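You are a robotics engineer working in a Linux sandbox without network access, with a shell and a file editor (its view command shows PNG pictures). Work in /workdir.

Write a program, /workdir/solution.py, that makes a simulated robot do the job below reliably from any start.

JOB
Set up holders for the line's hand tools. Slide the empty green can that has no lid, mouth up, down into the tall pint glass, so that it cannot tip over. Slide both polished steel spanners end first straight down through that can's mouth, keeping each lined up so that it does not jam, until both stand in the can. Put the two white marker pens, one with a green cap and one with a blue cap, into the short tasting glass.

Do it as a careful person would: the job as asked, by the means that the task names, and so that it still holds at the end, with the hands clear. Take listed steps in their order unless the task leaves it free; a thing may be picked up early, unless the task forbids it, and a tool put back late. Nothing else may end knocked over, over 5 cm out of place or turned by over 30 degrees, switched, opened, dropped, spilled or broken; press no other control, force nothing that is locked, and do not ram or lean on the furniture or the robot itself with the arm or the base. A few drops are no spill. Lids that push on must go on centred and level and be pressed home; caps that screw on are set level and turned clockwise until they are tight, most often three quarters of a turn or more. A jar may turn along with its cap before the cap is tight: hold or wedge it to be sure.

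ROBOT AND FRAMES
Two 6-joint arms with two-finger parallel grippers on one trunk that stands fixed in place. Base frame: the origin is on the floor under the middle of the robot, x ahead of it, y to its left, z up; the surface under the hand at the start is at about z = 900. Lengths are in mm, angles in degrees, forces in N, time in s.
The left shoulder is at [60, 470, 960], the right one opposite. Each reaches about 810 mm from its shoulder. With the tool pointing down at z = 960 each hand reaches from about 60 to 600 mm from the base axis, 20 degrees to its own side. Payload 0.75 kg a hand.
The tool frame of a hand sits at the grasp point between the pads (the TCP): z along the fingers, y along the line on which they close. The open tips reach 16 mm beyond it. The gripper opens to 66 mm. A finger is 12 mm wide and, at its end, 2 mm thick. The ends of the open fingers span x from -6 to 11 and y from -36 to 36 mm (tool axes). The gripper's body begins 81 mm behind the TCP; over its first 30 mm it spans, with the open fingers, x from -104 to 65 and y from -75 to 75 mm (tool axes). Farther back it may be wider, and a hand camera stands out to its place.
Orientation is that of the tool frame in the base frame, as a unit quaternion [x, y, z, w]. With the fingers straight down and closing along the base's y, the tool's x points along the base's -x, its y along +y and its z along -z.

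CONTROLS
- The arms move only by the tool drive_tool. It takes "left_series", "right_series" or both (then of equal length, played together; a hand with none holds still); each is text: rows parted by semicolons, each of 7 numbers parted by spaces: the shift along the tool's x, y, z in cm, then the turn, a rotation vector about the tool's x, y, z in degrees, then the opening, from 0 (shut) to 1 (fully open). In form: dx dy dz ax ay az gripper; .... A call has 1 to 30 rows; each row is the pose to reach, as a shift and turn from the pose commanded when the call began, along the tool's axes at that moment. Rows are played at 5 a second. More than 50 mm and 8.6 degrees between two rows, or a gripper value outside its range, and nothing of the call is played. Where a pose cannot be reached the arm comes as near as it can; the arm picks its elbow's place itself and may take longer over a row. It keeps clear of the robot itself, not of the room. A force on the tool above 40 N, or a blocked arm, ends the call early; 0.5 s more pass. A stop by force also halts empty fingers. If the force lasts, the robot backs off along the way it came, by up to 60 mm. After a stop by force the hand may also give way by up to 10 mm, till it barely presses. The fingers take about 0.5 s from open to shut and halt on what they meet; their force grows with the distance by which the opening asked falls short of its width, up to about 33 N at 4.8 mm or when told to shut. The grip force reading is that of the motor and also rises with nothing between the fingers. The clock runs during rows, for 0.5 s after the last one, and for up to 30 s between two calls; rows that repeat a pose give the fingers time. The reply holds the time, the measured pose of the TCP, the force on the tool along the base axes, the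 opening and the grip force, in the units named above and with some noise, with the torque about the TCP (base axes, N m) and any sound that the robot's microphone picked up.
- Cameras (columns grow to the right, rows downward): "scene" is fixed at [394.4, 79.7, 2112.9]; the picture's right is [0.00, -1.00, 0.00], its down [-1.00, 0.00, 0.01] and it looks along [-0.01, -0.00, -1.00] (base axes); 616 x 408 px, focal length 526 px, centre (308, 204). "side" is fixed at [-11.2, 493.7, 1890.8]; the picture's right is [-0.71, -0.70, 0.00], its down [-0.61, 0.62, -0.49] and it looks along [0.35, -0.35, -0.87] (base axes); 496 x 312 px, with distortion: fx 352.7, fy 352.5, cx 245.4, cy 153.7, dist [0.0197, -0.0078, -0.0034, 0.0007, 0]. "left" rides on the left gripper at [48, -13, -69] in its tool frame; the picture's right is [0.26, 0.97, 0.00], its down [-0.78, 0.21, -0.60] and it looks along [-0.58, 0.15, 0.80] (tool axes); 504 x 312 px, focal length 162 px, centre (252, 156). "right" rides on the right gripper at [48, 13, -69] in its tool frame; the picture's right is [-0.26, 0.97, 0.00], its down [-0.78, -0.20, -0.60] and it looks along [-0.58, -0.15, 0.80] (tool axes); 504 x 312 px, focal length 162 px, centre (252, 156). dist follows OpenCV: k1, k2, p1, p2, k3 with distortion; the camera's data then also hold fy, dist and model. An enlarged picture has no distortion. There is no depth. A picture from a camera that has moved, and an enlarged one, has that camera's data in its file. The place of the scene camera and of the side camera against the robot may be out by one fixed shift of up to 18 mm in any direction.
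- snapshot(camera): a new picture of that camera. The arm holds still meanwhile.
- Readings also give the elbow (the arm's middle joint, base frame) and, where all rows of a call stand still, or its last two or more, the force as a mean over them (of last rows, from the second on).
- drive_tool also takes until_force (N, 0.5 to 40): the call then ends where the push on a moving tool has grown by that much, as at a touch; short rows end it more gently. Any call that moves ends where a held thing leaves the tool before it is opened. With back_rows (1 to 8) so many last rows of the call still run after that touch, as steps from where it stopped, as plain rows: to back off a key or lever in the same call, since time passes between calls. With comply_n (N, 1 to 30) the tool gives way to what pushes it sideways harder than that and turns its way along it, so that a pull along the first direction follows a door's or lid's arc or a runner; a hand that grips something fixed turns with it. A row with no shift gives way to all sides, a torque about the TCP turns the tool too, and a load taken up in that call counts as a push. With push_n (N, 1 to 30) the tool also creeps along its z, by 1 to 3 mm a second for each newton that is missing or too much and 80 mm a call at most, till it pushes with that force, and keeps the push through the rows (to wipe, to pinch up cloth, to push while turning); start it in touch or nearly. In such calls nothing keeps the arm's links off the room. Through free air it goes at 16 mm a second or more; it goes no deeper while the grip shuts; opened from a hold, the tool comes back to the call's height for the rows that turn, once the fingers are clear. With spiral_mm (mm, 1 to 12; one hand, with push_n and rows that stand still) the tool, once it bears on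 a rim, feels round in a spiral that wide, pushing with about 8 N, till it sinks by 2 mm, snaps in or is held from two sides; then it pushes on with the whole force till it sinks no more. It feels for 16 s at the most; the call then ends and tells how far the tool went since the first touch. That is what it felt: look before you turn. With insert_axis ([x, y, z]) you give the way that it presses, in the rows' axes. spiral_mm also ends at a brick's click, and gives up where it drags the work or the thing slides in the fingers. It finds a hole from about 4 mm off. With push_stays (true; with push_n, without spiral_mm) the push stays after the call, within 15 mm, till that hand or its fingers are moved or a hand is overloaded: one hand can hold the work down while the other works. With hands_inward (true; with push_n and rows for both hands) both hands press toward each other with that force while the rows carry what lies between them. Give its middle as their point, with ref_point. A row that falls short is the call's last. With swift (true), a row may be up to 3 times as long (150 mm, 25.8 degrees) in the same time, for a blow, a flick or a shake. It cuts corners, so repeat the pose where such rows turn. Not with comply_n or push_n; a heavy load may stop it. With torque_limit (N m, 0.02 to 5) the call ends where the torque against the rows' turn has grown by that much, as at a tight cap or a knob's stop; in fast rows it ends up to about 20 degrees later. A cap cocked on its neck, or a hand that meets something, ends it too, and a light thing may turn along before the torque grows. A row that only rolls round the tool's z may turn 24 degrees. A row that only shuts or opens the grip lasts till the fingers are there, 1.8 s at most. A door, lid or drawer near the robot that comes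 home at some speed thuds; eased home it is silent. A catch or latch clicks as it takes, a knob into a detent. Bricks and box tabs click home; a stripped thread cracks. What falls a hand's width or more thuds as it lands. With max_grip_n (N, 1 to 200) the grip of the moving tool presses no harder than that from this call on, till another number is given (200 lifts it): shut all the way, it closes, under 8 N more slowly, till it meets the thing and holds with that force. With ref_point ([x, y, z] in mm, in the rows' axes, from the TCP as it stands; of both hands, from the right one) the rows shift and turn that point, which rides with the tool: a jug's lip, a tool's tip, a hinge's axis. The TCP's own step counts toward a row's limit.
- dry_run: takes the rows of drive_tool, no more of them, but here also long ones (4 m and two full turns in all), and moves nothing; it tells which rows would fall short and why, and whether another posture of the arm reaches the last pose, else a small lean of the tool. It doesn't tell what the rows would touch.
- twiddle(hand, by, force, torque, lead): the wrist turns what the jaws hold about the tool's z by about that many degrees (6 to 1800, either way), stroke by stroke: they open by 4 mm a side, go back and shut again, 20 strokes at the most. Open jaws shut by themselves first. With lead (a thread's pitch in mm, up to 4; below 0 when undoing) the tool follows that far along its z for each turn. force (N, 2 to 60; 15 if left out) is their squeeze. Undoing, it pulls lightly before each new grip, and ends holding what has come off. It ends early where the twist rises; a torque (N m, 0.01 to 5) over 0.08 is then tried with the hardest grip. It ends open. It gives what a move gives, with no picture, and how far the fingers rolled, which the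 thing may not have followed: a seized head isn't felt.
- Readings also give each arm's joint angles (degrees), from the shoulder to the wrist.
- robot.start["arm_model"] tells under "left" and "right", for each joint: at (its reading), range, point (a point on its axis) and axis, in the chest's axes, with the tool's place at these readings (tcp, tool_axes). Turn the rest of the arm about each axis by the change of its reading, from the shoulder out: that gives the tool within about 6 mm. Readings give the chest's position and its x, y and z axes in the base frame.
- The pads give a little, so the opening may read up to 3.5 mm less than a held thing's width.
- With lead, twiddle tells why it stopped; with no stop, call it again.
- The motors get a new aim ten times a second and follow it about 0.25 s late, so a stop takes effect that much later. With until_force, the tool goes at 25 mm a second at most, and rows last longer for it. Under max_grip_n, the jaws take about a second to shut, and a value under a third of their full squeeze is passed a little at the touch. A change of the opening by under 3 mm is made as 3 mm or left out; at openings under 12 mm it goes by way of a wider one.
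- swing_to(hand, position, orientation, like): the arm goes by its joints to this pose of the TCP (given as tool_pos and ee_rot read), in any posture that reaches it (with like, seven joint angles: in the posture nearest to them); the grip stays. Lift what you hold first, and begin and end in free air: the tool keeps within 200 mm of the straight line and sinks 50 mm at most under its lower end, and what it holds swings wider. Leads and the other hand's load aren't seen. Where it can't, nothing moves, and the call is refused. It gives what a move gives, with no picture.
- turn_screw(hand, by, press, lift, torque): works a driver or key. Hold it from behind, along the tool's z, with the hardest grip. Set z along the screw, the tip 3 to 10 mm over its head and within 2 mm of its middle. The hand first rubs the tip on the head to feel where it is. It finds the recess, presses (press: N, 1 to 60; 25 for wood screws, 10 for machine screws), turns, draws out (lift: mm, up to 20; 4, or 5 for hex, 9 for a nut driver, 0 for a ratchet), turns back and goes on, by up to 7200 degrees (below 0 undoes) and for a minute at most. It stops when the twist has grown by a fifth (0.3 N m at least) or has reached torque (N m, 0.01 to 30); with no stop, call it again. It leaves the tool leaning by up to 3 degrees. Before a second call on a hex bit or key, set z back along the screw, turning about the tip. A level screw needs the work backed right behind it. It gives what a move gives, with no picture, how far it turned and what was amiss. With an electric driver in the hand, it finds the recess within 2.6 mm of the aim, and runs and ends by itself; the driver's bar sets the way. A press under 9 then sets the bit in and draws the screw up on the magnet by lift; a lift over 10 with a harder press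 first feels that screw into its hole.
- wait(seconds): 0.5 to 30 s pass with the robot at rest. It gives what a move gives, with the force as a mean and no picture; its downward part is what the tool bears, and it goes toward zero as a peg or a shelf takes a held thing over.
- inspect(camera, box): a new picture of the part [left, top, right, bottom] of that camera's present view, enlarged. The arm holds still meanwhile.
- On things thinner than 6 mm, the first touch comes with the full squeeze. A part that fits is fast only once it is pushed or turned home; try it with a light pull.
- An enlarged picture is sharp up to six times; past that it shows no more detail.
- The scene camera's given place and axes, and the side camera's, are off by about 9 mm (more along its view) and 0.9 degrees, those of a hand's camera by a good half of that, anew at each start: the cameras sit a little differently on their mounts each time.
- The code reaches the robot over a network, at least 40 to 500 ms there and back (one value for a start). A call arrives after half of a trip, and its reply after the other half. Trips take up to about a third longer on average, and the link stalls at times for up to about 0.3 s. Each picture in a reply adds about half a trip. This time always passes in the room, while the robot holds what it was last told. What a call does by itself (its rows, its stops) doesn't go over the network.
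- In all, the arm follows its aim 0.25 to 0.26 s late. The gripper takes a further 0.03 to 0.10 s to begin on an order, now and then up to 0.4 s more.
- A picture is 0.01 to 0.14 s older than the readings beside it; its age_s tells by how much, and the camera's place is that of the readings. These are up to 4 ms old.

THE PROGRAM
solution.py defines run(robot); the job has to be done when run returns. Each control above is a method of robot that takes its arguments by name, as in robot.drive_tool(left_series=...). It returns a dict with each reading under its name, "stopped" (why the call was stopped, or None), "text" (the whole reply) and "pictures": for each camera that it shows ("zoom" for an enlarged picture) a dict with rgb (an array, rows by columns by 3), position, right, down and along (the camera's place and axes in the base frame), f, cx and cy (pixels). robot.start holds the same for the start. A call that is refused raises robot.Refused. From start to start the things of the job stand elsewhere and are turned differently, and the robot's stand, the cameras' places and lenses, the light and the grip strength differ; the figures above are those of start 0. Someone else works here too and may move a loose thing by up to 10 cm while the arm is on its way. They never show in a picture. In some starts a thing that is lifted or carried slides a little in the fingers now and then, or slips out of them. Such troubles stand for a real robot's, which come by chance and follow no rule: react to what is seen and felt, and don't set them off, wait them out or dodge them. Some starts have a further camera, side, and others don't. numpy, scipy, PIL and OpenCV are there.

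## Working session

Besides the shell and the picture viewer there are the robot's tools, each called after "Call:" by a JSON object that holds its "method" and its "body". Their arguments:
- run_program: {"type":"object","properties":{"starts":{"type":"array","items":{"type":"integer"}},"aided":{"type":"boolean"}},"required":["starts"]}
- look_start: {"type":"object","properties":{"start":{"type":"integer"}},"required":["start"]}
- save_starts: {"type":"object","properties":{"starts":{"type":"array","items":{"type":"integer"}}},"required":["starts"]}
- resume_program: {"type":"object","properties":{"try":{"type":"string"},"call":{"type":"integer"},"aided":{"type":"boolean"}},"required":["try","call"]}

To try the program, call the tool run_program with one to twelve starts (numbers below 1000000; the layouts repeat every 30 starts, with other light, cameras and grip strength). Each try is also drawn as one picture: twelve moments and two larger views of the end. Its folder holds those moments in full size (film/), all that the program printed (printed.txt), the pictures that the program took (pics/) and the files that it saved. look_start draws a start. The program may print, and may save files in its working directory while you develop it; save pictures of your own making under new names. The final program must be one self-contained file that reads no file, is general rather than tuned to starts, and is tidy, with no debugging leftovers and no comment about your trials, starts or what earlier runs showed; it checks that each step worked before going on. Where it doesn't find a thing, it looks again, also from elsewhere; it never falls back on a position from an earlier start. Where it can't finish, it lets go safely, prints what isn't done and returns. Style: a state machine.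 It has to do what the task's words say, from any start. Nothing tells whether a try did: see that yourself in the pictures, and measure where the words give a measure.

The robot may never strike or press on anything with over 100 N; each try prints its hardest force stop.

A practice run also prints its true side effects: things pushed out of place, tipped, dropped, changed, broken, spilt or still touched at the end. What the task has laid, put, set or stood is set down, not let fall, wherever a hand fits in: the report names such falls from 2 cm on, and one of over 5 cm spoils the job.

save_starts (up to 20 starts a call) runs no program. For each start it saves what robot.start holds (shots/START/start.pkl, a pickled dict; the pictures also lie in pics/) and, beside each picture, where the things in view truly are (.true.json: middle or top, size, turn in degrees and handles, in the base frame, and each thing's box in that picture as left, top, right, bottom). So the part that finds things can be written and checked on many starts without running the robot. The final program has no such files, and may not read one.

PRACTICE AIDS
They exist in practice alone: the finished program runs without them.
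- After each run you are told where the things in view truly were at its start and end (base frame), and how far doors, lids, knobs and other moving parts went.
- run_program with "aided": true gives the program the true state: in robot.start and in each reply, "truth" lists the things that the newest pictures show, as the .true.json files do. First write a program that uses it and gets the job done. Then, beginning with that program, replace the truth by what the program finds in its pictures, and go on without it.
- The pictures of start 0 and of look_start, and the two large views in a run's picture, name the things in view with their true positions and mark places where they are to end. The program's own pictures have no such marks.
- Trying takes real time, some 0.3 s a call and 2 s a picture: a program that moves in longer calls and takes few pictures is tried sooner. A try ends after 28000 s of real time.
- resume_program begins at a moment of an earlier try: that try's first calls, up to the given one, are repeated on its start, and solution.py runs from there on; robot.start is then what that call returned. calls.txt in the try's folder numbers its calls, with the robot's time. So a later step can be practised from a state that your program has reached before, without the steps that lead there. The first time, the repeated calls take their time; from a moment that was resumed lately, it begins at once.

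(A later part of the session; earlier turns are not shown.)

```bash
cd /workdir && cat src/55_bench.py src/50_vision.py
```

```text
# ------------------------------------------------------ what is on the bench

SURE = {PINT: 0.38, TASTING: 0.38, CAN: 0.28, SPANNER: 0.3, PEN: 0.33}     # likeness that counts as found
SURPLUS = 0.1                                                              # more, if all are accounted for


def refit(thing, looks, shift, angle=0.0, rounds=9):
    """Fits a thing that stands or lies on the bench."""
    level = pose(thing.centre, turn(UP, 0 if thing.upright else bearing(thing.axis)))
    shifts = np.broadcast_to(shift, 2)
    return fit(thing, looks, [*shifts, 0, 0, 0, 0 if thing.upright else angle], level, rounds)


def candidates(look, model, count):
    """Things like a model that a look may show, each with its likeness."""
    turns = [np.eye(3)] if model.upright else [np.eye(3), turn(UP, 180)]
    turns += [turn(EX, 180), turn(EY, 180)] if model.kind is SPANNER else []
    found = []
    for spot in filter(look.commands, spots(look, model, count)):
        fitted = [refit(Thing(spot.kind, spot.frame @ pose(axes=way)), [look], 3 if model.upright else (10, 3), 2, 6)
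                  for way in turns]
        found.append(max(((likeness(look, thing), thing) for thing in fitted), key=lambda entry: entry[0]))
    return sorted(found, key=lambda entry: -entry[0])


def overlap(a, b):
    """Whether two things would have to be in the same place."""
    lines = [thing.centre[:2] + np.outer(np.linspace(-0.4, 0.4, 17) * thing.kind.length, thing.axis[:2]) for thing in (a, b)]
    gaps = np.linalg.norm(lines[0][:, None] - lines[1], axis=2).min(1)
    reach = 0.55 * (a.kind.radius + b.kind.radius)
    return gaps.min() < reach if a.upright or b.upright else np.mean(gaps < reach) > 0.4


def evidence(looks, thing, blur=0.1):
    """By how many mm more of a thing's outline meet edges than by chance, over several looks."""
    return sum(look.evidence(thing, thing.frame[None], blur / look.scale(thing))[0] * look.scale(thing) for look in looks)


def sight(thing, views, hiding=(), level=0.0, doubt=0.0):
    """A thing as some views show it above a level, close to where it was; None if it is not there.

    It counts as unmoved unless the evidence grows by the share doubt."""
    looks = [Look(view, hiding, level=level) for view in views]
    seen = fit(thing, looks, [1.5 * (len(views) > 1), 5, 5, 0, 0, 0]) if thing.upright else refit(thing, looks, 6, 3)
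    if evidence(looks, seen) < (1 + doubt) * evidence(looks, thing):
        seen = thing
    return seen if max(likeness(look, seen) for look in looks) > 0.8 * SURE[thing.kind] else None


def sight_held(thing, grip, views, behind=()):
    """A held thing as some views show it, though it may have slid or turned; None if they do not show it.

    grip is the frame of the grip on it: x along the thing, y across the fingers."""
    looks = [Look(view, behind=behind) for view in views]
    close, far = [3, 2, 2.5, 1.5, 5, 1.5], [12, 2, 4, 3, 18, 6]
    seated, slid = fit(thing, looks, close, grip), fit(thing, looks, far, grip, 14)
    slid = fit(slid, looks, close, slid.frame @ inverse(thing.frame) @ grip)
    seen = slid if evidence(looks, slid) > 1.07 * evidence(looks, seated) + 4 else seated
    return seen if agreement(looks, seen) > 0.27 else None


def find_can(view):
    """The open can, and the pint glass too if the can stands in it; an empty list if there is none."""
    look = Look(view)
    on_bench, raised = (candidates(look, Thing.standing(CAN, (0, 0), TABLE + lift), 3) for lift in (0, PINT.floor))
    for score, can in raised[:1]:
        pint = sight(Thing.standing(PINT, can.centre), [view], [can])
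        if score > 0.8 * SURE[CAN] and pint and pint.holds(can):
            return [can, pint]
    if not on_bench or on_bench[0][0] < SURE[CAN]:
        on_bench = candidates(look, Thing.lying(CAN, (0, 0), 0), 12)
    return [can for score, can in on_bench[:1] if score > SURE[CAN]]


def leaning_in(holder, kind, foot, toward, top=1, across=EX):
    """A rod that stands on a holder's floor, that far from its middle, and points to a place."""
    foot = holder.end(-1) + holder.kind.floor * holder.axis + foot
    up = unit(toward - foot)
    return Thing(kind, pose(foot + up * kind.length / 2, axes_along(top * up, across)))


def pens_in(glass, views):
    """The pens that stand in a glass, one of each colour at most."""
    looks, best = [Look(view) for view in views], {}
    for top, way, (foot, rim) in itertools.product((-1, 1), range(0, 360, 45), ((10, 18), (-12, 27))):
        guess = leaning_in(glass, PEN, foot * heading(way), glass.end() + rim * heading(way), top)
        pen = fit(guess, looks, [2.5, 8, 8, 0, 7, 7], rounds=7)
        met = sum(np.prod(look.match(pen)) for look in looks)
        colour = next(filter(None, (cap_colour(look, pen) for look in looks)), None)
        if colour and glass.holds(pen) and agreement(looks, pen) > 0.3 and met > best.get(colour, [0])[0]:
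            best[colour] = met, Thing(PEN, pen.frame, colour)
    return [pen for _, pen in best.values()]


def has_arrived(holder, view, backdrop):
    """Whether something now stands out of a holder's mouth that an earlier view did not show there."""
    over = np.vstack([circle(holder.kind.length / 2 + 12, radius) for radius in range(4, 25, 4)])
    shades = Look(changes(view, backdrop)).colours(place(holder.frame, over))
    return len(shades) > 30 and np.mean(shades > 80) > 0.05


def glints_in(can, view):
    """Points where steel stands out over the can's dark mouth and even rim, as seen from above."""
    mouth = can.end()
    grid = level_grid(mouth - 32.2, mouth + 32.2, 0.5, mouth[2])
    grey = cv2.GaussianBlur(view.sample(view.rgb, grid).mean(2), (0, 0), 1)
    x, y, _ = np.moveaxis(grid - mouth, -1, 0)
    radius = np.hypot(x, y)
    dx, dy = np.gradient(grey / np.percentile(grey[(radius > 26) & (radius < 29)], 75))
    contrast = np.where(radius < 22, np.hypot(dx, dy), np.abs(x * dy - y * dx) / radius)
    return view.on_level(view.project(grid[(contrast > 0.08) & (radius < 30)]), mouth[2] + 14)


def spanner_in(can, views, placed):
    """How a spanner that was placed in the can has come to rest, by some views, the last one from overhead."""
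    glints = glints_in(can, views[-1])
    looks = [Look(view, behind=[can], level=can.top[2], shaft=can) for view in views]
    foot, top = (placed.foot - can.foot) * [1, 1, 0], math.copysign(1, placed.axis[2])

    def support(guess, blur=0.1):
        return evidence(looks, guess, blur) + 0.08 * np.sum(guess.distance(glints) < 1.5)

    guesses = [leaning_in(can, SPANNER, foot, can.top + (23 - 7 * abs(heading(twist)[1])) * heading(way), top, heading(way + twist))
               for way in range(0, 360, 12) for twist in range(0, 360, 30)]
    guesses = sorted(guesses, key=lambda guess: -support(guess, 1.5))[:10]
    return max(guesses + [fit(guess, looks, [1.5, 2, 2, 10, 2, 2], pose(guess.top, guess.frame[:3, :3]), 7) for guess in guesses],
               key=support)


class Bench:
    """What is known of the things."""

    def __init__(self):
        self.free = []                              # holders, and rods that lie
        self.stowed = {SPANNER: [], PEN: []}        # placed from the mouths of their holders
        self.clutter = None

    def of(self, kind):
        return [thing for thing in self.free if thing.kind is kind]

    def holder_for(self, kind):
        return next(iter(self.of(HOLDER_FOR[kind])), None)

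    def inside(self, kind):
        """The things of a kind that stand in their holder. A rod that turns up on the bench is not among them."""
        holder = self.holder_for(kind)
        if holder is None:
            return []
        if kind is CAN:
            return [can for can in self.of(CAN) if holder.holds(can)]
        return [thing.moved(pose(holder.end())) for thing in self.stowed[kind][:COUNT[kind] - len(self.of(kind))]]

    def contents(self, holder):
        return [thing for kind, vessel in HOLDER_FOR.items() if vessel is holder.kind for thing in self.inside(kind)]

    def waiting(self, kind):
        return [thing for thing in self.of(kind) if thing not in self.inside(kind)]

    @property
    def things(self):
        return self.free + self.inside(SPANNER) + self.inside(PEN)

    def replace(self, old, new=None):
        self.free = [thing for thing in self.free if thing is not old] + [new] * (new is not None)

    def stow(self, kind, rods):
        self.stowed[kind] = [rod.moved(pose(-self.holder_for(kind).end())) for rod in rods]

    def take(self, thing):
        if thing.kind in self.stowed:
            self.stow(thing.kind, self.inside(thing.kind))
        self.replace(thing)

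    def put_in(self, thing):
        if thing.kind is CAN:
            self.free.append(thing)
        else:
            self.stow(thing.kind, self.inside(thing.kind) + [thing])

    def missing(self):
        """The kinds of which not all things are accounted for."""
        return [kind for kind, count in COUNT.items() if len(self.of(kind)) + len(self.stowed.get(kind, ())) < count]

    def confirm(self, thing, views, hiding=(), doubt=0.0):
        """A thing as some views show it, noted in its place; None, with nothing changed, if they do not show it.

        The foot of a can in the pint glass wedges in the middle of the glass."""
        glass = self.holder_for(CAN) if thing in self.inside(CAN) else None
        seen = sight(thing, views, [*hiding, *self.contents(thing)], glass.top[2] if glass else 0.0, doubt)
        if seen and glass:
            axis = unit(seen.top - glass.foot - PINT.floor * UP)
            seen = Thing(CAN, pose(seen.top - axis * CAN.length / 2, axes_along(axis, EX)))
        self.replace(thing, seen or thing)
        return seen

    def recheck(self, view):
        """Forgets the things that are no longer where they were, as far as a view can tell."""
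        look = Look(view)
        for thing in sorted(self.free, key=lambda thing: thing.kind is CAN):
            if look.sees(thing.skin()).mean() > 0.7 and not self.confirm(thing, [view]):
                self.replace(thing)

    def search(self, view, kinds):
        """Adds what a view shows of some kinds."""
        if CAN in kinds:
            for thing in find_can(view):
                self.replace(next(iter(self.of(thing.kind)), None), thing)
        look = Look(view, self.of(CAN) + self.inside(PEN))
        for kind in (PINT, TASTING, PEN, SPANNER):
            if kind in kinds and len(self.of(kind)) < COUNT[kind]:
                model = Thing.standing(kind, (0, 0)) if kind.bore else Thing.lying(kind, (0, 0), 0)
                for score, thing in candidates(look, model, 4 if kind.bore else 24):
                    clash = any(overlap(thing, other) and not thing.holds(other) for other in self.free)
                    needed = SURE[kind] + (0.0 if kind in self.missing() else SURPLUS)
                    if score > needed and len(self.of(kind)) < COUNT[kind] and not clash:
                        self.free.append(thing)

    def note_clutter(self, view):
        """Marks what is strongly coloured and none of the job's: the crate, the controls and the like."""
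        hsv = cv2.cvtColor(cv2.GaussianBlur(view.rgb, (0, 0), 2), cv2.COLOR_RGB2HSV)
        others = Look(view, self.things).clear > 0
        marks = cv2.morphologyEx(np.uint8((hsv[..., 1] > 125) & (hsv[..., 2] > 60) & others), cv2.MORPH_OPEN, np.ones((7, 7)))
        gaps = cv2.distanceTransform(1 - marks, cv2.DIST_L2, 3) * (view.eye[2] - TABLE) / view.f
        self.clutter = View(np.float32(np.clip(1.3 - gaps / 35, 0, 1)), view.frame, view.f, view.centre)

    def risk(self, points):
        """Grows with the low points that may be in clutter: they, and the bench under them, show among it."""
        low = points[points[:, 2] < TABLE + 190]
        if self.clutter is None or not len(low):
            return 0.0
        under = low * [1, 1, 0] + TABLE * UP
        return 8 * float(self.clutter.sample(self.clutter.rgb, np.array([low, under])).min(0).max())



# ------------------------------------------------------------------ vision

# Round things as (place along the axis, radius): what makes their silhouette, and the rings drawn on them.
PROFILES = {CAN: [(-77, 25.5), (-71.3, 31.3), (-66, 33), (59.5, 33), (66, 31), (72.7, 27)],
            PEN: [(-67.5, 8.5), (23, 9), (66, 8.7), (67.5, 7.5)]}
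RINGS = {CAN: [(76.7, 29.3), (77, 26.7), (-71.3, 31.3)], PEN: [(-58, 8.6), (21, 8.8)],
         PINT: [(75, 42.0), (75, 39.5)], TASTING: [(46, 39.8), (46, 37.4)]}


def circle(x, radius, count=36):
    angles = np.linspace(0, 2 * math.pi, count + 1)
    return np.column_stack([np.full(count + 1, x), radius * np.cos(angles), radius * np.sin(angles)])


def pieces(line, length=5.0):
    """A line through points, cut into short pieces (pairs of points)."""
    cuts = [np.linspace(a, b, math.ceil(np.linalg.norm(b - a) / length) + 1) for a, b in zip(line, line[1:])]
    return np.concatenate([np.stack([cut[:-1], cut[1:]], 1) for cut in cuts])


def spanner_pieces():
    """The spanner's edges, with the steel to their left; z is half its thickness there."""
    def round_about(centre, radius, half_thickness, count):
        return circle(half_thickness, radius, count)[:, [1, 2, 0]] + [*centre, 0]

    handle = np.array([(-68.5, -7.5, 2), (-63, -6.5, 2), (-55, -6, 2), (0, -6, 2), (20, -6.4, 2), (43, -7.2, 2), (60, -9.2, 2)])
    jaw = np.array([(82.5, 12, 3), (69, 7.2, 3), (67.6, 0, 3), (73, -5.5, 3), (86.5, -2.4, 3)])[::-1]
    lines = [handle, handle[::-1] * [1, -1, 1], jaw, round_about(OPEN_HEAD, 14.7, 3, 24)[3:24],
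             round_about(RING_HEAD, 10.6, 4.5, 16), round_about(RING_HEAD, 7.0, 4.5, 10)[::-1]]
    return np.concatenate([pieces(line) for line in lines])


SPANNER_PIECES = spanner_pieces()


def outline(thing, eye):
    """Pieces of the edges that a thing shows to an eye, in the thing's own frame."""
    kind, eye = thing.kind, place(inverse(thing.frame), eye)
    if kind is SPANNER:
        along, sight = SPANNER_PIECES[:, 1] - SPANNER_PIECES[:, 0], eye - SPANNER_PIECES[:, 0]
        averted = np.sign(np.cross(along, sight)[:, 2]) * np.sign(eye[2])
        joined = np.linalg.norm(SPANNER_PIECES[1:, 0] - SPANNER_PIECES[:-1, 1], axis=1) < 0.1
        corners = SPANNER_PIECES[1:, 0][joined & (averted[1:] != averted[:-1])]
        return np.concatenate([SPANNER_PIECES * np.where([False, False, True], averted[:, None, None], 1),
                               np.stack([corners, corners * [1, 1, -1]], 1)])
    found = []
    if kind in PROFILES:
        points = np.vstack([circle(*ring) for ring in PROFILES[kind]])
        local = (points - eye) @ axes_along(unit(-eye), [0.6, 0.48, 0.64])
        hull = cv2.convexHull(np.float32(local[:, 1:] / np.maximum(local[:, :1], 1) * 1000), returnPoints=False).ravel()
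        found.append(pieces(points[np.append(hull, hull[0])], 6.0))
    for x, radius in RINGS[kind]:
        ring = pieces(circle(x, radius, 12 if kind is PEN else 36), 10.0)
        seen_whole = kind not in PROFILES or (kind is CAN and eye[0] > x > 0)
        found.append(ring if seen_whole else ring[ring.mean(1)[:, 1:] @ eye[1:] > radius ** 2])
    return np.concatenate(found)


def edge_field(rgb):
    """For each pixel a vector at twice the angle of the edge there, about 1 long where that edge stands out."""
    image = cv2.GaussianBlur(rgb.astype(np.float32), (0, 0), 1.0)
    gx, gy = (cv2.Sobel(image, -1, *order, scale=0.125) for order in ((1, 0), (0, 1)))
    xx, yy, xy = (cv2.transform(product, np.ones((1, 3), np.float32)) for product in (gx * gx, gy * gy, gx * gy))
    usual = 1.2 * cv2.GaussianBlur(np.sqrt(xx + yy), (0, 0), 6.0) + 1.5
    return np.dstack([yy - xx, -2 * xy]) / (xx + yy + usual ** 2)[..., None]


def changes(view, backdrop):
    """A view that is light where it differs from an earlier one from the same place, and dark elsewhere."""
    before = cv2.warpPerspective(backdrop.rgb, view.matrix @ np.linalg.inv(backdrop.matrix), view.rgb.shape[1::-1],
                                 borderMode=cv2.BORDER_REPLICATE)
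    now, before = (cv2.GaussianBlur(np.float32(image), (0, 0), 0.8) for image in (view.rgb, before))
    before *= np.median((now + 1) / (before + 1), axis=(0, 1))
    gap = np.maximum(now - cv2.dilate(before, None), cv2.erode(before, None) - now).max(2)
    light = cv2.morphologyEx(np.clip((gap - 3) / 14, 0, 1), cv2.MORPH_CLOSE, np.ones((3, 3)))
    other = View(np.uint8(np.dstack([20 + 100 * light] * 3)), view.frame, view.f, view.centre)
    other.screens = view.screens + backdrop.screens
    return other


def edge_vectors(along):
    """What edge_field gives for a clear edge that runs along each of these directions."""
    u, v = unit(along + 1e-9).T
    return np.column_stack([u * u - v * v, 2 * u * v])


class Look:
    """A view made ready for fitting.

    It leaves out what the arms and some things hide, the edges of things behind, and all under a level,
    except through the mouth of a holder that is given as a shaft."""

    def __init__(self, view, hiding=(), behind=(), level=0.0, shaft=None):
        self.view, self.level, self.shaft = view, level, shaft
        self.clear = 1 - cv2.morphologyEx(np.uint8(view.rgb.max(2) == 0), cv2.MORPH_OPEN, np.ones((21, 21)))
        for points in view.screens + [thing.skin() for thing in hiding]:
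            corners = np.clip(view.project(points[view.depth(points) > 10]), -9999, 9999).astype(np.int32)
            if len(corners) > 2:
                cv2.fillConvexPoly(self.clear, cv2.convexHull(corners), 0)
        for thing in behind:
            edges = place(thing.frame, outline(thing, view.eye))
            edges = view.project(edges[view.depth(edges).min(1) > 20]).astype(np.int32)
            cv2.polylines(self.clear, list(edges), False, 0, math.ceil(2 * view.f / np.linalg.norm(thing.end() - view.eye)))
        self.clear = cv2.erode(self.clear, np.ones((5, 5), np.uint8), borderValue=0).astype(np.float32)
        self.fields = {0: np.dstack([edge_field(view.rgb) * self.clear[..., None], self.clear])}

    def sees(self, points):
        return (self.view.sample(self.clear, points[None])[0] > 0.5) & (self.view.depth(points) > 20)

    def colours(self, points):
        return self.view.sample(self.view.rgb, points[None])[0][self.sees(points)].astype(float) + 1

    def outline(self, thing):
        edges = outline(thing, self.view.eye)
        points = place(thing.frame, edges[:, 0])
        shown = points[:, 2] > self.level
        if self.shaft:
            crossings = self.view.on_level(self.view.project(points), self.level)
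            shown |= np.linalg.norm(crossings - self.shaft.top, axis=1) < self.shaft.kind.bore
        return edges[shown] if shown.any() else edges

    def field(self, stage):
        """The edge field and what is in sight, blurred the more the higher the stage."""
        if stage not in self.fields:
            self.fields[stage] = cv2.GaussianBlur(self.field(stage - 1), (0, 0), 1.6 ** (stage - 1))
        return self.fields[stage]

    def scale(self, thing):
        """The mm to a pixel at a thing."""
        return max(self.view.depth(thing.centre), 60) / self.view.f

    def commands(self, thing):
        """Whether most of a thing is in sight, from above and in enough detail to tell it from others."""
        return (self.sees(thing.around(6)).mean() > 0.66 and self.scale(thing) < 1.1
                and unit(self.view.eye - thing.centre)[2] > 0.55)

    def scores(self, edges, frames, blur=0.1):
        """For each of some poses: how many pixels of an outline meet edges, and how many are in sight."""
        stage = int(np.clip(math.log(blur, 1.6) + 1, 0, 7))
        ends = np.vstack([edges.transpose(2, 1, 0).reshape(3, -1), np.ones(2 * len(edges))])
        x, y, z = (np.float32(inverse(self.view.frame)[:3] @ frames) @ np.float32(ends)).transpose(1, 0, 2)
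        zoom = np.float32(self.view.f) / np.where(z > 20, z, np.float32(1e-3))
        (u0, u1), (v0, v1) = (np.split(part * zoom + np.float32(centre - 0.5), 2, 1) for part, centre in zip((x, y), self.view.centre))
        field = cv2.remap(self.field(stage), np.clip((u0 + u1) / 2, -9, 9999), np.clip((v0 + v1) / 2, -9, 9999), cv2.INTER_LINEAR)
        u, v = u1 - u0, v1 - v0
        length = np.hypot(u, v) + 1e-3
        met = ((u * u - v * v) * field[..., 0] + 2 * u * v * field[..., 1]) / length
        return met.sum(1) * 1.25 ** stage, (length * field[..., 2]).sum(1)

    def evidence(self, thing, frames, blur=0.1):
        """For each of some poses of a thing: by how many pixels more of its outline meet edges than by chance."""
        met, in_sight = self.scores(self.outline(thing), frames, blur)
        return met - 0.12 * in_sight

    def match(self, thing, edges=None):
        """The share of a thing's outline in sight that meets edges, and the mm in sight."""
        edges = self.outline(thing) if edges is None else edges
        met, in_sight = np.ravel(self.scores(edges, thing.frame[None])) * self.scale(thing)
        return met / max(in_sight, 40), in_sight


def agreement(looks, thing):
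    """The share of a thing's outline that meets edges, over several looks."""
    shares, lengths = np.array([look.match(thing) for look in looks]).T
    return shares @ lengths / max(lengths.sum(), 80)


def facing(thing, eye, alongs):
    """Points at some places along a round thing, on the side that it turns to an eye."""
    across = axes_along(thing.axis, eye - thing.centre)
    ring = thing.kind.radius * across[:, 1:] @ np.array([[-0.7, -0.35, 0, 0.35, 0.7], [0.7, 0.94, 1, 0.94, 0.7]])
    return (thing.centre + np.outer(alongs, thing.axis)[:, None] + ring.T).reshape(-1, 3)


def cap_colour(look, pen):
    """The colour of a pen's cap and plug against its white barrel: "green", "blue" or None."""
    cap, barrel = (look.colours(facing(pen, look.view.eye, alongs))
                   for alongs in ([-63, *range(28, 64, 4)], range(-52, 17, 4)))
    if min(len(cap), len(barrel)) < 3:
        return None
    red, green, blue = np.median(cap, 0) / np.median(barrel, 0)
    if red < 0.7 and max(green, blue) > 1.3 * red:
        return "green" if green > blue else "blue"
    return None


def end_shade(look, can, sign):
    """How light the mouth (1) or bottom (-1) of a can shows against its body; None if it is not in sight."""
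    eye, x = look.view.eye, sign * CAN.length / 2
    disc = look.colours(place(can.frame, np.vstack([circle(x, radius, 12) for radius in (5, 10, 14, 18)])))
    body = look.colours(np.vstack([facing(can, eye, range(-60, 60, 8)), place(can.frame, circle(x, 28))]))
    if sign * unit(eye - can.end(sign)) @ can.axis < 0.3 or len(disc) < 25 or len(body) < 10:
        return None
    return np.percentile(disc.mean(1), 30) / np.percentile(body.mean(1), 80)


def likeness(look, thing):
    """How well a look shows a thing at its pose: the match of its outline, marked down for what does not suit."""
    share, eye = look.match(thing)[0], look.view.eye
    if thing.kind is PEN and not cap_colour(look, thing):
        return 0.0
    if thing.kind is SPANNER:
        edges, steel = outline(thing, eye), look.colours(np.linspace(thing.end(-0.7), thing.end(0.6), 20))
        if len(steel) > 5 and np.median(steel.min(1) / steel.max(1)) < 0.6:
            return 0.0
        x, y = edges[:, 0, :2].T
        parts = [(1.3, x > 60), (3.0, x < -64), (2.2, (np.abs(x) < 60) & (y > 0)), (2.2, (np.abs(x) < 60) & (y < 0))]
        matches = [(gain, *look.match(thing, edges[part])) for gain, part in parts]
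        return min([share] + [gain * met for gain, met, in_sight in matches if in_sight > 60])
    if thing.kind is CAN:
        if thing.upright and (end_shade(look, thing, 1) or 0) > 0.9:
            return 0.0
        parts = [look.colours(points) for points in (facing(thing, eye, range(-60, 75, 6)), place(thing.frame, circle(66, 31.5)))]
        green = max((np.mean(part[:, 1] > 1.03 * part[:, ::2].mean(1) + 1) for part in parts if len(part) > 10), default=1.0)
        return share * min(1.0, green / 0.12)
    return share


def fit(thing, looks, spread, pivot=None, rounds=9):
    """The pose near a thing's own that best explains the looks.

    spread tells how far it may shift along, and turn about, the axes of the pivot (its own, if left out)."""
    pivot = thing.frame if pivot is None else pivot
    spread, chance = np.asarray(spread, float), np.random.default_rng(0)

    def frames(x):
        moves = np.tile(np.eye(4), (len(x), 1, 1))
        moves[:, :3, 3] = x[:, :3] * spread[:3]
        moves[:, :3, :3] = Rotation.from_rotvec(x[:, 3:] * spread[3:], degrees=True).as_matrix()
        return pivot @ moves @ (inverse(pivot) @ thing.frame)

    reach = max(spread[:3].max(), spread[3:].max() * thing.kind.length / 100)
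    x = np.vstack([np.zeros(6), chance.normal(size=(1500, 6)) * chance.uniform(0.3, 1.2, (1500, 1))])
    best = thing
    for step in np.geomspace(0.3, 0.2 / reach, rounds):
        x = np.clip(x, -2.5, 2.5) * (spread > 0)
        poses, score = frames(x), -1.5 * (x ** 2).sum(1)
        for look in looks:
            scale = look.scale(thing)
            score += look.evidence(best, poses, max(0.6 * step * reach, 0.6) / scale) * scale
        order = np.argsort(-score)[:40]
        best, x = Thing(thing.kind, poses[order[0]]), x[order]
        a, b, c = chance.integers(0, 40, (3, 500))
        steps = 0.5 * (x[b] - x[c]) * (chance.random((500, 1)) < 0.5) + step * chance.normal(size=(500, 6)) * chance.random((500, 1))
        x = np.vstack([x, x[np.minimum(a, b)] + steps])
    return best


def spots(look, thing, count):
    """Copies of a thing at the origin, moved to where its outline, seen from above, best meets a look's edges."""
    level, yaws = (thing.end()[2], [0]) if thing.upright else (thing.centre[2], range(0, 180, 4))
    grid = level_grid(WORK_LOW, WORK_HIGH, 0.75, level)
    field = edge_field(look.view.sample(look.view.rgb, grid)) * look.view.sample(look.clear, grid)[..., None]
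    field = cv2.GaussianBlur(cv2.resize(field, None, fx=1 / 3, fy=1 / 3, interpolation=cv2.INTER_AREA), (0, 0), 0.5)
    edges = place(thing.frame, outline(thing, thing.centre + 2000 * UP + 0.1 * EX))
    edges = edges[np.abs(edges[:, 0, 2] - level) < 12] - thing.centre
    edges = np.concatenate([pieces(edge, 1.0) for edge in edges])
    scores = []
    for yaw in yaws:
        flat = (edges @ turn(UP, yaw).T)[..., 1::-1]
        kernel = np.zeros((81, 81, 2), np.float32)
        for sign in (-1, 1):
            cells = np.round(sign * flat.mean(1) / 2.25).astype(int) + 40
            np.add.at(kernel, (cells[:, 1], cells[:, 0]), edge_vectors(flat[:, 1] - flat[:, 0]))
        scores.append(sum(cv2.filter2D(field[..., i], -1, kernel[..., i], borderType=cv2.BORDER_CONSTANT) for i in (0, 1)))
    best, turned = np.max(scores, 0), np.argmax(scores, 0)
    peaks = np.argwhere((best == cv2.dilate(best, np.ones((9, 9), np.uint8))) & (best > 0.1 * len(edges)))
    peaks = peaks[np.argsort(-best[tuple(peaks.T)])[:count]]
    return [thing.moved(pose([*(WORK_LOW + 0.75 + 2.25 * peak), 0], turn(UP, yaws[turned[tuple(peak)]]))) for peak in peaks]
```

```bash
cd /workdir && cat src/00_head.py src/10_geometry.py src/20_arm.py src/40_things.py
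```

```text
"""Sets up tool holders: can into pint glass, spanners into the can, pens into the tasting glass."""

import bisect
import collections
import copy
import enum
import itertools
import math
from dataclasses import dataclass, replace

import cv2
import numpy as np
from scipy.optimize import least_squares
from scipy.spatial.transform import Rotation

# ---------------------------------------------------------------- geometry

EX, EY, UP = np.eye(3)
CUBE = np.array(list(itertools.product((-1.0, 1.0), repeat=3)))
TABLE = 900.0


def unit(v):
    v = np.asarray(v, float)
    return v / np.linalg.norm(v, axis=-1, keepdims=True)


def turn(axis, degrees):
    """Matrix of a turn about a unit axis."""
    x, y, z = axis
    c, s = math.cos(math.radians(degrees)), math.sin(math.radians(degrees))
    k = 1 - c
    return np.array([[c + x * x * k, x * y * k - z * s, x * z * k + y * s],
                     [x * y * k + z * s, c + y * y * k, y * z * k - x * s],
                     [x * z * k - y * s, y * z * k + x * s, c + z * z * k]])


def spin(vector):
    """Matrix of a rotation vector in degrees."""
    angle = math.sqrt(vector[0] ** 2 + vector[1] ** 2 + vector[2] ** 2)
    return turn(np.asarray(vector) / angle, angle) if angle > 1e-9 else np.eye(3)


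def spin_of(matrix):
    return Rotation.from_matrix(matrix).as_rotvec(degrees=True)


def pose(position=(0, 0, 0), axes=None):
    matrix = np.eye(4)
    matrix[:3, 3] = position
    if axes is not None:
        matrix[:3, :3] = axes
    return matrix


def inverse(frame):
    return pose(-frame[:3, :3].T @ frame[:3, 3], frame[:3, :3].T)


def place(frame, points):
    """Points of a frame in the frame's parent."""
    return np.asarray(points, float) @ frame[:3, :3].T + frame[:3, 3]


def shifted(frame, shift):
    return pose(frame[:3, 3] + shift, frame[:3, :3])


def nudge(six):
    """Small pose from a shift and a rotation vector."""
    return pose(six[:3], spin(six[3:]))


def blend(a, b, share):
    """Pose on the straight way from a to b."""
    swivel = spin(spin_of(a[:3, :3] @ b[:3, :3].T) * (1 - share))
    return pose(a[:3, 3] + (b[:3, 3] - a[:3, 3]) * share, swivel @ b[:3, :3])


def heading(degrees):
    return np.array([math.cos(math.radians(degrees)), math.sin(math.radians(degrees)), 0.0])


def bearing(v):
    return math.degrees(math.atan2(v[1], v[0]))


def wrap(degrees):
    return (degrees + 180) % 360 - 180


def angle_between(a, b):
    return math.degrees(math.acos(np.clip(unit(a) @ unit(b), -1, 1)))


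def tool_axes(yaw, pitch, roll=0.0):
    """Fingers raised by pitch from straight down toward the heading yaw."""
    return turn(UP, yaw) @ turn(EY, 180 - pitch) @ turn(UP, roll)


class View:
    """A picture with the pose of its camera (axes: right, down, along).

    Its screens are point clouds whose hulls cover what the arms hide in it."""

    def __init__(self, rgb, frame, f, centre):
        self.rgb, self.frame, self.f, self.centre = rgb, frame, f, np.asarray(centre, float)
        self.screens = []

    @classmethod
    def of(cls, picture):
        axes = np.column_stack([picture["right"], picture["down"], picture["along"]])
        frame = pose(picture["position"], Rotation.from_matrix(axes).as_matrix())
        return cls(picture["rgb"], frame, picture["f"], (picture["cx"], picture["cy"]))

    @property
    def eye(self):
        return self.frame[:3, 3]

    @property
    def size(self):
        return np.array(self.rgb.shape[1::-1], float)

    def moved(self, frame):
        other = copy.copy(self)
        other.frame = frame
        return other

    @property
    def matrix(self):
        """Takes a direction to its pixel, in OpenCV's count."""
        return np.array([[self.f, 0, self.centre[0] - 0.5], [0, self.f, self.centre[1] - 0.5], [0, 0, 1]]) @ self.frame[:3, :3].T

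    def project(self, points):
        local = (np.asarray(points, float) - self.eye) @ self.frame[:3, :3]
        return self.centre + self.f * local[..., :2] / np.maximum(local[..., 2:], 1e-3)

    def depth(self, points):
        return (points - self.eye) @ self.frame[:3, 2]

    def rays(self, pixels):
        flat = (np.asarray(pixels, float) - self.centre) / self.f
        return flat @ self.frame[:3, :2].T + self.frame[:3, 2]

    def on_level(self, pixels, z):
        rays = self.rays(pixels)
        return self.eye + rays * (z - self.eye[2]) / rays[..., 2:]

    def sample(self, image, points):
        """Values of an image of this view where a grid of points shows; 0 outside."""
        pixels = np.clip(self.project(points) - 0.5, -9, 9999).astype(np.float32)
        return cv2.remap(image, pixels[..., 0], pixels[..., 1], cv2.INTER_LINEAR)


def level_grid(low, high, step, z):
    """Points of a level rectangle; rows run along x, columns along y."""
    x, y = np.meshgrid(np.arange(low[0], high[0], step), np.arange(low[1], high[1], step), indexing="ij")
    return np.stack([x, y, np.full_like(x, z)], -1)


# -------------------------------------------------------------------- arms

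class Trouble(Exception):
    """A step did not go as it should."""


JOINTS = [0, 1, 3, 4, 5, 6]                     # readings that belong to the six joints
WRIST_TO_TOOL = turn(EY, 90)
FRICTION = np.array([0.10, 0.88, 0.32, 0.12, 0.17, 0.22])   # degrees that a moving joint trails
GIVE = np.array([0.0, 0.225, 0.10, 0.5, 0.5, 0.0])          # degrees of sag for a N m
ERROR_SPREAD = np.array([2.5] * 6 + [1.5, 1.5, 1.5, 0.15, 0.15, 0.01] + [3, 3, 6] + [0.45] * 3)


class Arm:
    """One arm. Poses are true poses; joint angles are those that the motors read."""

    def __init__(self, robot, name):
        self.robot, self.name = robot, name
        model = robot.start["arm_model"][name]
        points = np.array(model["point"]) + robot.start["chest position"]
        axes, at = np.array(model["axis"]), np.array(model["at"])
        tcp = np.array(model["tcp"]) + robot.start["chest position"]
        upper, fore = points[3] - points[1], points[5] - points[3]
        self.shoulder = points[1]
        self.side = math.copysign(1, self.shoulder[1])
        self.lengths = [np.linalg.norm(v) for v in (upper, fore, tcp - points[5])]
        self.crank = math.degrees(math.atan2(upper[0], upper[2])) - at[1]
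        self.signs = np.sign([axes[0, 2], 1, 1, axes[4] @ fore, 1, axes[6] @ (tcp - points[5])])
        self.limits = np.array(model["range"])[JOINTS]
        self.errors = np.zeros(len(ERROR_SPREAD))   # joint offsets, shoulder mount, camera mount
        self.read(robot.start)
        self.goal, self.command = self.q.copy(), self.read_pose(self.q)
        self.home = self.q.copy()
        self.direction = np.zeros(6)
        self.lead = np.array([-FRICTION, FRICTION])  # of each joint's command, going down and going up
        self.grip, self.load, self.lost = 1.0, 0.0, False
        self.lens = View.of(robot.start["pictures"][name])
        self.camera = inverse(self.command) @ self.lens.frame

    # kinematics

    def links(self, q):
        """Elbow, wrist and tool pose of the ideal arm."""
        a = q * self.signs
        waist = turn(UP, a[0])
        elbow = self.shoulder + waist @ turn(EY, a[1] + self.crank)[:, 2] * self.lengths[0]
        fore = waist @ turn(EY, a[1] + a[2] - 90)
        wrist = elbow + fore[:, 0] * self.lengths[1]
        axes = fore @ turn(EX, a[3]) @ turn(EY, a[4]) @ turn(EX, a[5]) @ WRIST_TO_TOOL
        return elbow, wrist, pose(wrist + axes[:, 2] * self.lengths[2], axes)

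    def read_pose(self, q):
        return self.links(q)[2]

    def mount(self, errors):
        return pose(self.shoulder) @ nudge(errors[6:12]) @ pose(-self.shoulder)

    def pose_at(self, q, errors=None):
        errors = self.errors if errors is None else errors
        return self.mount(errors) @ self.read_pose(q + errors[:6])

    def camera_frame(self, q, read_frame, errors=None):
        """True pose of the hand's camera, from the pose that came with its picture."""
        errors = self.errors if errors is None else errors
        return self.pose_at(q, errors) @ inverse(self.read_pose(q)) @ read_frame @ nudge(errors[12:])

    def posture(self, goal, margin=3.0):
        """The joint angles that reach a pose, or None. The wrist is always bent to the same side."""
        goal = inverse(self.mount(self.errors)) @ goal
        upper, fore, hand = self.lengths
        w = goal[:3, 3] - goal[:3, 2] * hand - self.shoulder
        reach = np.linalg.norm(w)
        if not 150 < reach < upper + fore - 4 - margin:
            return None
        lean = math.degrees(math.atan2(math.hypot(w[0], w[1]), w[2])
                            - math.acos((upper ** 2 + reach ** 2 - fore ** 2) / (2 * upper * reach)))
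        bend = math.degrees(math.acos((reach ** 2 - upper ** 2 - fore ** 2) / (2 * upper * fore)))
        m = (turn(UP, bearing(w)) @ turn(EY, lean + bend - 90)).T @ goal[:3, :3] @ WRIST_TO_TOOL.T
        wrist = np.degrees([math.atan2(m[1, 0], -m[2, 0]), math.acos(np.clip(m[0, 0], -1, 1)), math.atan2(m[0, 1], m[0, 2])])
        q = np.array([bearing(w), lean - self.crank, bend + self.crank, *wrist]) * self.signs - self.errors[:6]
        within = np.all(q > self.limits[:, 0] + margin) and np.all(q < self.limits[:, 1] - margin)
        return q if within and min(q[4], wrist[1]) > 2 * margin else None

    def through(self, q, goals, step, margin=3.0):
        """Postures along straight ways from a posture through some poses, or None."""
        path, begin = [q], self.pose_at(q)
        for goal in goals:
            count = max(1, math.ceil(np.linalg.norm(goal[:3, 3] - begin[:3, 3]) / step),
                        math.ceil(np.linalg.norm(spin_of(goal[:3, :3] @ begin[:3, :3].T)) * 3 / step))
            for i in range(1, count + 1):
                path.append(self.posture(goal if i == count else blend(begin, goal, i / count), margin))
                if path[-1] is None or np.abs(path[-1] - path[-2]).max() > 60:
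                    return None
            begin = goal
        return path[1:]

    def sag(self, q):
        """Degrees by which gravity holds each joint off its command."""
        elbow, wrist, tool = self.links(q)
        a = q * self.signs
        fore = turn(UP, a[0]) @ turn(EY, a[1] + a[2] - 90)
        hinges = {1: (self.shoulder, fore[:, 1]), 2: (elbow, fore[:, 1]),
                  3: (wrist, fore[:, 0] * self.signs[3]), 4: (wrist, fore @ turn(EX, a[3])[:, 1])}
        masses = [((self.shoulder + elbow) / 2, 0.8, 1), ((elbow + wrist) / 2, 0.75, 2),
                  (0.6 * wrist + 0.4 * tool[:3, 3], 0.75, 4), (tool[:3, 3], self.load, 4)]
        torque = np.zeros(6)
        for j, (point, axis) in hinges.items():
            lever = sum(mass * (centre - point) for centre, mass, last in masses if last >= j)
            torque[j] = 0.00981 * (lever[0] * axis[1] - lever[1] * axis[0])
        return GIVE * torque

    def strain(self, q):
        """Grows where the arm is imprecise: stretched out, with a straight wrist, near a joint's end."""
        reach = np.linalg.norm(self.links(q)[1] - self.shoulder)
        wrist = min(q[4], q[4] + self.errors[4])
        room = min((q - self.limits[:, 0]).min(), (self.limits[:, 1] - q).min())
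        return max(0, (reach - 555) / 20) ** 2 + max(0, (16 - wrist) / 7) ** 2 + max(0, (8 - room) / 4) ** 2

    # readings and moves

    def read(self, reply):
        self.q = np.array(reply[self.name + "_joint angles"])[JOINTS]
        self.opening = reply[self.name + "_opening"]
        self.stopped = reply["stopped"]
        tcp = self.read_pose(self.q)[:3, 3]
        slope = np.array([self.read_pose(self.q + step)[:3, 3] - tcp for step in np.eye(6)[:3]]).T
        self.q[:3] += np.linalg.solve(slope.T @ slope + 0.3 * np.eye(3), slope.T @ (reply[self.name + "_tool_pos"] - tcp))

    @property
    def pose(self):
        return self.pose_at(self.q)

    @property
    def eye_frame(self):
        return self.pose @ self.camera @ nudge(self.errors[12:])

    def wait(self, seconds=0.5):
        self.read(self.robot.wait(seconds=seconds))

    def aim(self, q, direction):
        """The pose to command so that the soft joints come to q, moving in that direction."""
        q = q - self.sag(q) + self.lead.mean(0) + direction * (self.lead[1] - self.lead[0]) / 2
        return self.read_pose(np.clip(q, self.limits[:, 0] + 0.5, self.limits[:, 1] - 0.5))

    def let_be(self):
        """Makes the place where the arm has got to its goal."""
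        self.goal, self.direction = self.q.copy(), np.zeros(6)

    def take_stock(self):
        """Rows are steps from the last command, which a stop leaves unknown: this gives the arm a known one."""
        self.wait()
        self.let_be()
        self.command = self.aim(self.q, self.direction)
        try:
            self.read(self.robot.swing_to(hand=self.name, position=self.command[:3, 3].tolist(),
                                          orientation=Rotation.from_matrix(self.command[:3, :3]).as_quat().tolist(),
                                          like=np.insert(self.q, 2, 0).tolist()))
            self.lost = bool(self.stopped)
        except self.robot.Refused:
            self.lost = True

    def play(self, aims, **options):
        """Drives through poses of the ideal arm, in as many rows and calls as it takes."""
        rows, last = [], self.command
        for aim in aims:
            way = inverse(last) @ aim
            count = max(1, math.ceil(np.linalg.norm(way[:3, 3]) / 45),
                        math.ceil(np.linalg.norm(spin_of(way[:3, :3])) / 8))
            rows += [blend(last, aim, (i + 1) / count) for i in range(count)]
            last = aim
        for first in range(0, len(rows), 30):
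            batch = rows[first:first + 30]
            steps = [inverse(self.command) @ row for row in batch]
            series = ";".join(" ".join(f"{x:.4f}" for x in (*(step[:3, 3] / 10), *spin_of(step[:3, :3]), self.grip))
                              for step in steps)
            try:
                self.read(self.robot.drive_tool(**{self.name + "_series": series}, **options))
            except self.robot.Refused as refusal:
                raise Trouble(f"a move of the {self.name} arm was refused: {refusal}") from None
            if self.stopped:
                self.lost = True
                raise Trouble(f"the {self.name} arm was stopped: {self.stopped}")
            self.command = batch[-1]

    def follow(self, path):
        """Goes through closely spaced postures, leading each joint by its friction, then eases off."""
        aims, last = [], self.q
        for q in path:
            self.direction = np.where(np.abs(q - last) > 0.04, np.sign(q - last), 0.0)
            aims.append(self.aim(q, self.direction))
            last = q
        self.goal = last
        self.play(aims + [aims[-1]] * 2 + [self.aim(last, 0.5 * self.direction)])

    def swing(self, stops, pace=1.0):
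        """Goes by the joints from posture to posture, easing in and out."""
        self.lead = np.array([-FRICTION, FRICTION])
        fine = np.vstack([self.q] + [np.linspace(a, b, 13)[1:] for a, b in zip([self.q] + stops, stops)])
        poses = [self.read_pose(q) for q in fine]
        efforts = [max(np.linalg.norm(b[:3, 3] - a[:3, 3]) / 40, np.linalg.norm(spin_of(b[:3, :3] @ a[:3, :3].T)) / 7.5,
                       np.abs(r - q).max() / 12) for a, b, q, r in zip(poses, poses[1:], fine, fine[1:])]
        done = np.append(0, np.cumsum(efforts))
        count = math.ceil(done[-1] / pace) + 3
        speeds = np.minimum(1, np.minimum(np.arange(1, count + 1), np.arange(count, 0, -1)) / 3)
        marks = np.cumsum(speeds) / speeds.sum() * done[-1]
        self.follow(np.column_stack([np.interp(marks, done, joint) for joint in fine.T]))
        if np.linalg.norm(self.miss()) > 25 or np.abs(self.goal - self.q).max() > 25:
            self.lost = True
            raise Trouble(f"the {self.name} arm did not get where it was sent")

    def rest(self):
        """Takes the lead off the joints, so that they neither creep on nor press."""
        self.direction, self.lead = np.zeros(6), np.array([-FRICTION, FRICTION])
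        self.play([self.aim(self.goal, self.direction)])

    def miss(self, point=(0, 0, 0)):
        """What a point of the tool's frame still lacks of its goal."""
        return place(self.pose_at(self.goal), point) - place(self.pose, point)

    def settle(self, within=1.0, point=(0, 0, 0), tries=5):
        """Corrects in free air till a point of the tool is that near its goal; tells whether it is."""
        for _ in range(tries):
            if np.linalg.norm(self.miss(point)) < within:
                return True
            gap = self.goal - self.q
            for row, way in enumerate((-1, 1)):
                self.lead[row] += np.where(self.direction == way, np.clip(0.6 * gap, -0.4, 0.4), 0.0)
            self.direction = np.where(np.abs(gap) > [0.05, 0.05, 0.06, 0.2, 0.12, 0.2], np.sign(gap), 0.0)
            self.play([self.aim(self.goal, self.direction)] * 3 + [self.aim(self.goal, 0.5 * self.direction)])
        return np.linalg.norm(self.miss(point)) < within

    def glide(self, *goals, step=15.0):
        """Moves the tool straight from pose to pose, by step mm in a row."""
        path = self.through(self.goal, goals, step, margin=1.0)
        if path is None:
            raise Trouble(f"the {self.name} arm cannot go straight on from here")
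        self.follow(path)

    def set_grip(self, width, force=200):
        """Opens to a width in mm, or shuts with that force when the width is 0."""
        self.grip = min(width / 66, 1.0)
        self.play([self.command] * (7 if width == 0 else 3), max_grip_n=force)


# -------------------------------------------------------- things and hands

@dataclass(frozen=True, eq=False)
class Kind:
    name: str
    length: float
    radius: float
    bore: float = 0.0       # radius of a holder's mouth
    floor: float = 0.0      # how high over a holder's foot its contents come to rest


CAN = Kind("can", 154.0, 33.0, bore=26.5, floor=4.0)
PINT = Kind("pint glass", 150.0, 43.5, bore=39.0, floor=47.0)
TASTING = Kind("tasting glass", 92.0, 39.0, bore=36.0, floor=12.0)
SPANNER = Kind("spanner", 174.0, 15.0)
PEN = Kind("pen", 135.0, 9.0)
HOLDER_FOR = {CAN: PINT, SPANNER: CAN, PEN: TASTING}    # in the order of the job
COUNT = {PINT: 1, TASTING: 1, CAN: 1, SPANNER: 2, PEN: 2}
LYING_HEIGHT = {CAN: 33.0, SPANNER: 4.5, PEN: 9.0}
RING_HEAD, OPEN_HEAD = (-76.5, 0.0), (73.3, 1.6)    # middles of a spanner's heads


def axes_along(axis, across):
    """Axes with x along one direction and z as near as can be to another."""
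    y = unit(np.cross(across, axis))
    return np.column_stack([axis, y, np.cross(axis, y)])


class Thing:
    """A thing at a pose. Its x axis points to its mouth, its cap or its open jaw."""

    def __init__(self, kind, frame, colour=None):
        self.kind, self.frame, self.colour = kind, frame, colour

    @classmethod
    def standing(cls, kind, xy, foot=TABLE):
        return cls(kind, pose([xy[0], xy[1], foot + kind.length / 2], axes_along(UP, EX)))

    @classmethod
    def lying(cls, kind, xy, yaw):
        return cls(kind, pose([xy[0], xy[1], TABLE + LYING_HEIGHT[kind]], turn(UP, yaw)))

    @property
    def centre(self):
        return self.frame[:3, 3]

    @property
    def axis(self):
        return self.frame[:3, 0]

    @property
    def upright(self):
        return abs(self.axis[2]) > 0.7

    def end(self, sign=1):
        return self.centre + sign * self.kind.length / 2 * self.axis

    def moved(self, frame):
        """The same thing, carried along by a change of frame."""
        return Thing(self.kind, frame @ self.frame, self.colour)

    @property
    def foot(self):
        return self.end(-math.copysign(1, self.axis[2]))

    @property
    def top(self):
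        return self.end(math.copysign(1, self.axis[2]))

    def holds(self, thing):
        """Whether a thing's foot is well down in this holder."""
        height, *aside = place(inverse(self.frame), thing.foot)
        return height < self.kind.length / 2 - 35 and math.hypot(*aside) < self.kind.bore + 3 and thing.upright

    def half_width(self, along):
        if self.kind is SPANNER:
            return np.interp(along, [-70, -62, 50, 66], [10.6, 7, 8, 15.5])
        return np.full_like(along, self.kind.radius)

    def distance(self, points):
        """How far points lie outside the bar, rod or tube that holds the thing."""
        x, y, z = np.moveaxis((points - self.centre) @ self.frame[:3, :3], -1, 0)
        if self.kind is SPANNER:
            gaps = [np.abs(y) - self.half_width(x), np.abs(z) - LYING_HEIGHT[SPANNER]]
        else:
            gaps = [np.maximum(np.hypot(y, z) - self.kind.radius, (self.kind.bore or -99) - np.hypot(y, z))]
        gaps = np.array(gaps + [np.abs(x) - self.kind.length / 2])
        return np.linalg.norm(np.maximum(gaps, 0), axis=0) + np.minimum(gaps.max(0), 0)

    def skin(self):
        along, angle = np.meshgrid(np.linspace(-0.5, 0.5, 9) * self.kind.length, np.arange(8) * math.pi / 4)
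        thickness = LYING_HEIGHT.get(self.kind, self.kind.radius)
        points = np.dstack([along, self.half_width(along) * np.cos(angle), thickness * np.sin(angle)])
        return place(self.frame, points.reshape(-1, 3))

    def around(self, margin):
        return np.vstack([self.skin() + margin * corner for corner in CUBE])


TIP_Z, TIP_EDGES, EDGE_SLOPES = 15.5, (-2.5, 7.5), (-0.445, 0.21)
TIP = np.array([np.mean(TIP_EDGES), 0.0, TIP_Z])
HAND_BODY = np.array([(x, y, z) for xs, ys, zs in [
    ((-32, 32), (-75, -38, 0, 38, 75), (-75, -111)),        # rail
    ((32, 65), (-25, 25), (-66, -105)),                     # camera
    ((-70, -104), (-25, 25), (-81,)),                       # camera bracket
    ((-124, -70), (-25, 25), (-125,)),
    ((-35, 35), (-35, 35), (-150, -200))] for x in xs for y in ys for z in zs], float)


def finger_points(opening):
    """Points on the edges of both fingers, in the tool's frame."""
    back = np.array([0, 4, 8, 13, 18, 23, 28, 34, 40, 47, 55, 65, 75.0])
    return np.concatenate([np.column_stack([edge + slope * back, side * (opening / 2 + thick + flare * back), TIP_Z - back])
                           for edge, slope in zip(TIP_EDGES, EDGE_SLOPES) for side in (-1, 1)
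                           for thick, flare in ((0, 0.08), (2.5, 0.3))])


def arm_points(arm, q, tool_points):
    """Points of the forearm and of a set that rides with the tool, at a posture."""
    elbow, wrist, tool = arm.links(q + arm.errors[:6])
    forearm = wrist + np.outer([0.2, 0.45, 0.7], elbow - wrist) - 35 * UP
    return place(arm.mount(arm.errors), np.vstack([place(tool, tool_points), forearm]))


def arm_screens(arm):
    """Point clouds whose hulls cover the arm as it stands; the first two are the fingers."""
    elbow, wrist, _ = arm.links(arm.q + arm.errors[:6])
    fingers = np.vstack([finger_points(arm.opening + 2) + [2, 1, 1] * corner for corner in CUBE])
    hand = [fingers[fingers[:, 1] * side > 0] for side in (-1, 1)] + [HAND_BODY[:20], HAND_BODY[20:28], HAND_BODY[28:]]
    links = [np.vstack([a + 35 * CUBE, b + 35 * CUBE]) for a, b in ((wrist, elbow), (elbow, arm.shoulder))]
    return [place(arm.pose, part) for part in hand] + [place(arm.mount(arm.errors), link) for link in links]


def riders(hold=None):
    """Points that ride with the tool: the hand, the open fingers and what they hold."""
    return np.vstack([HAND_BODY, finger_points(66)[::4]] + ([hold.thing.skin()] if hold else []))


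class Hold:
    """How a thing sits in the fingers; top is the sign of the end that is to be uppermost."""

    def __init__(self, thing, tool, top):
        self.thing, self.top = thing.moved(inverse(tool)), top
        self.foot, self.up = self.thing.end(-top), top * self.thing.axis

    def tool_pose(self, foot, up, yaw):
        """The pose that stands the thing on a point, along a direction, with the fingers heading yaw."""
        axes = axes_along(up, heading(yaw)) @ axes_along(self.up, UP).T
        return pose(foot - axes @ self.foot, axes)
```

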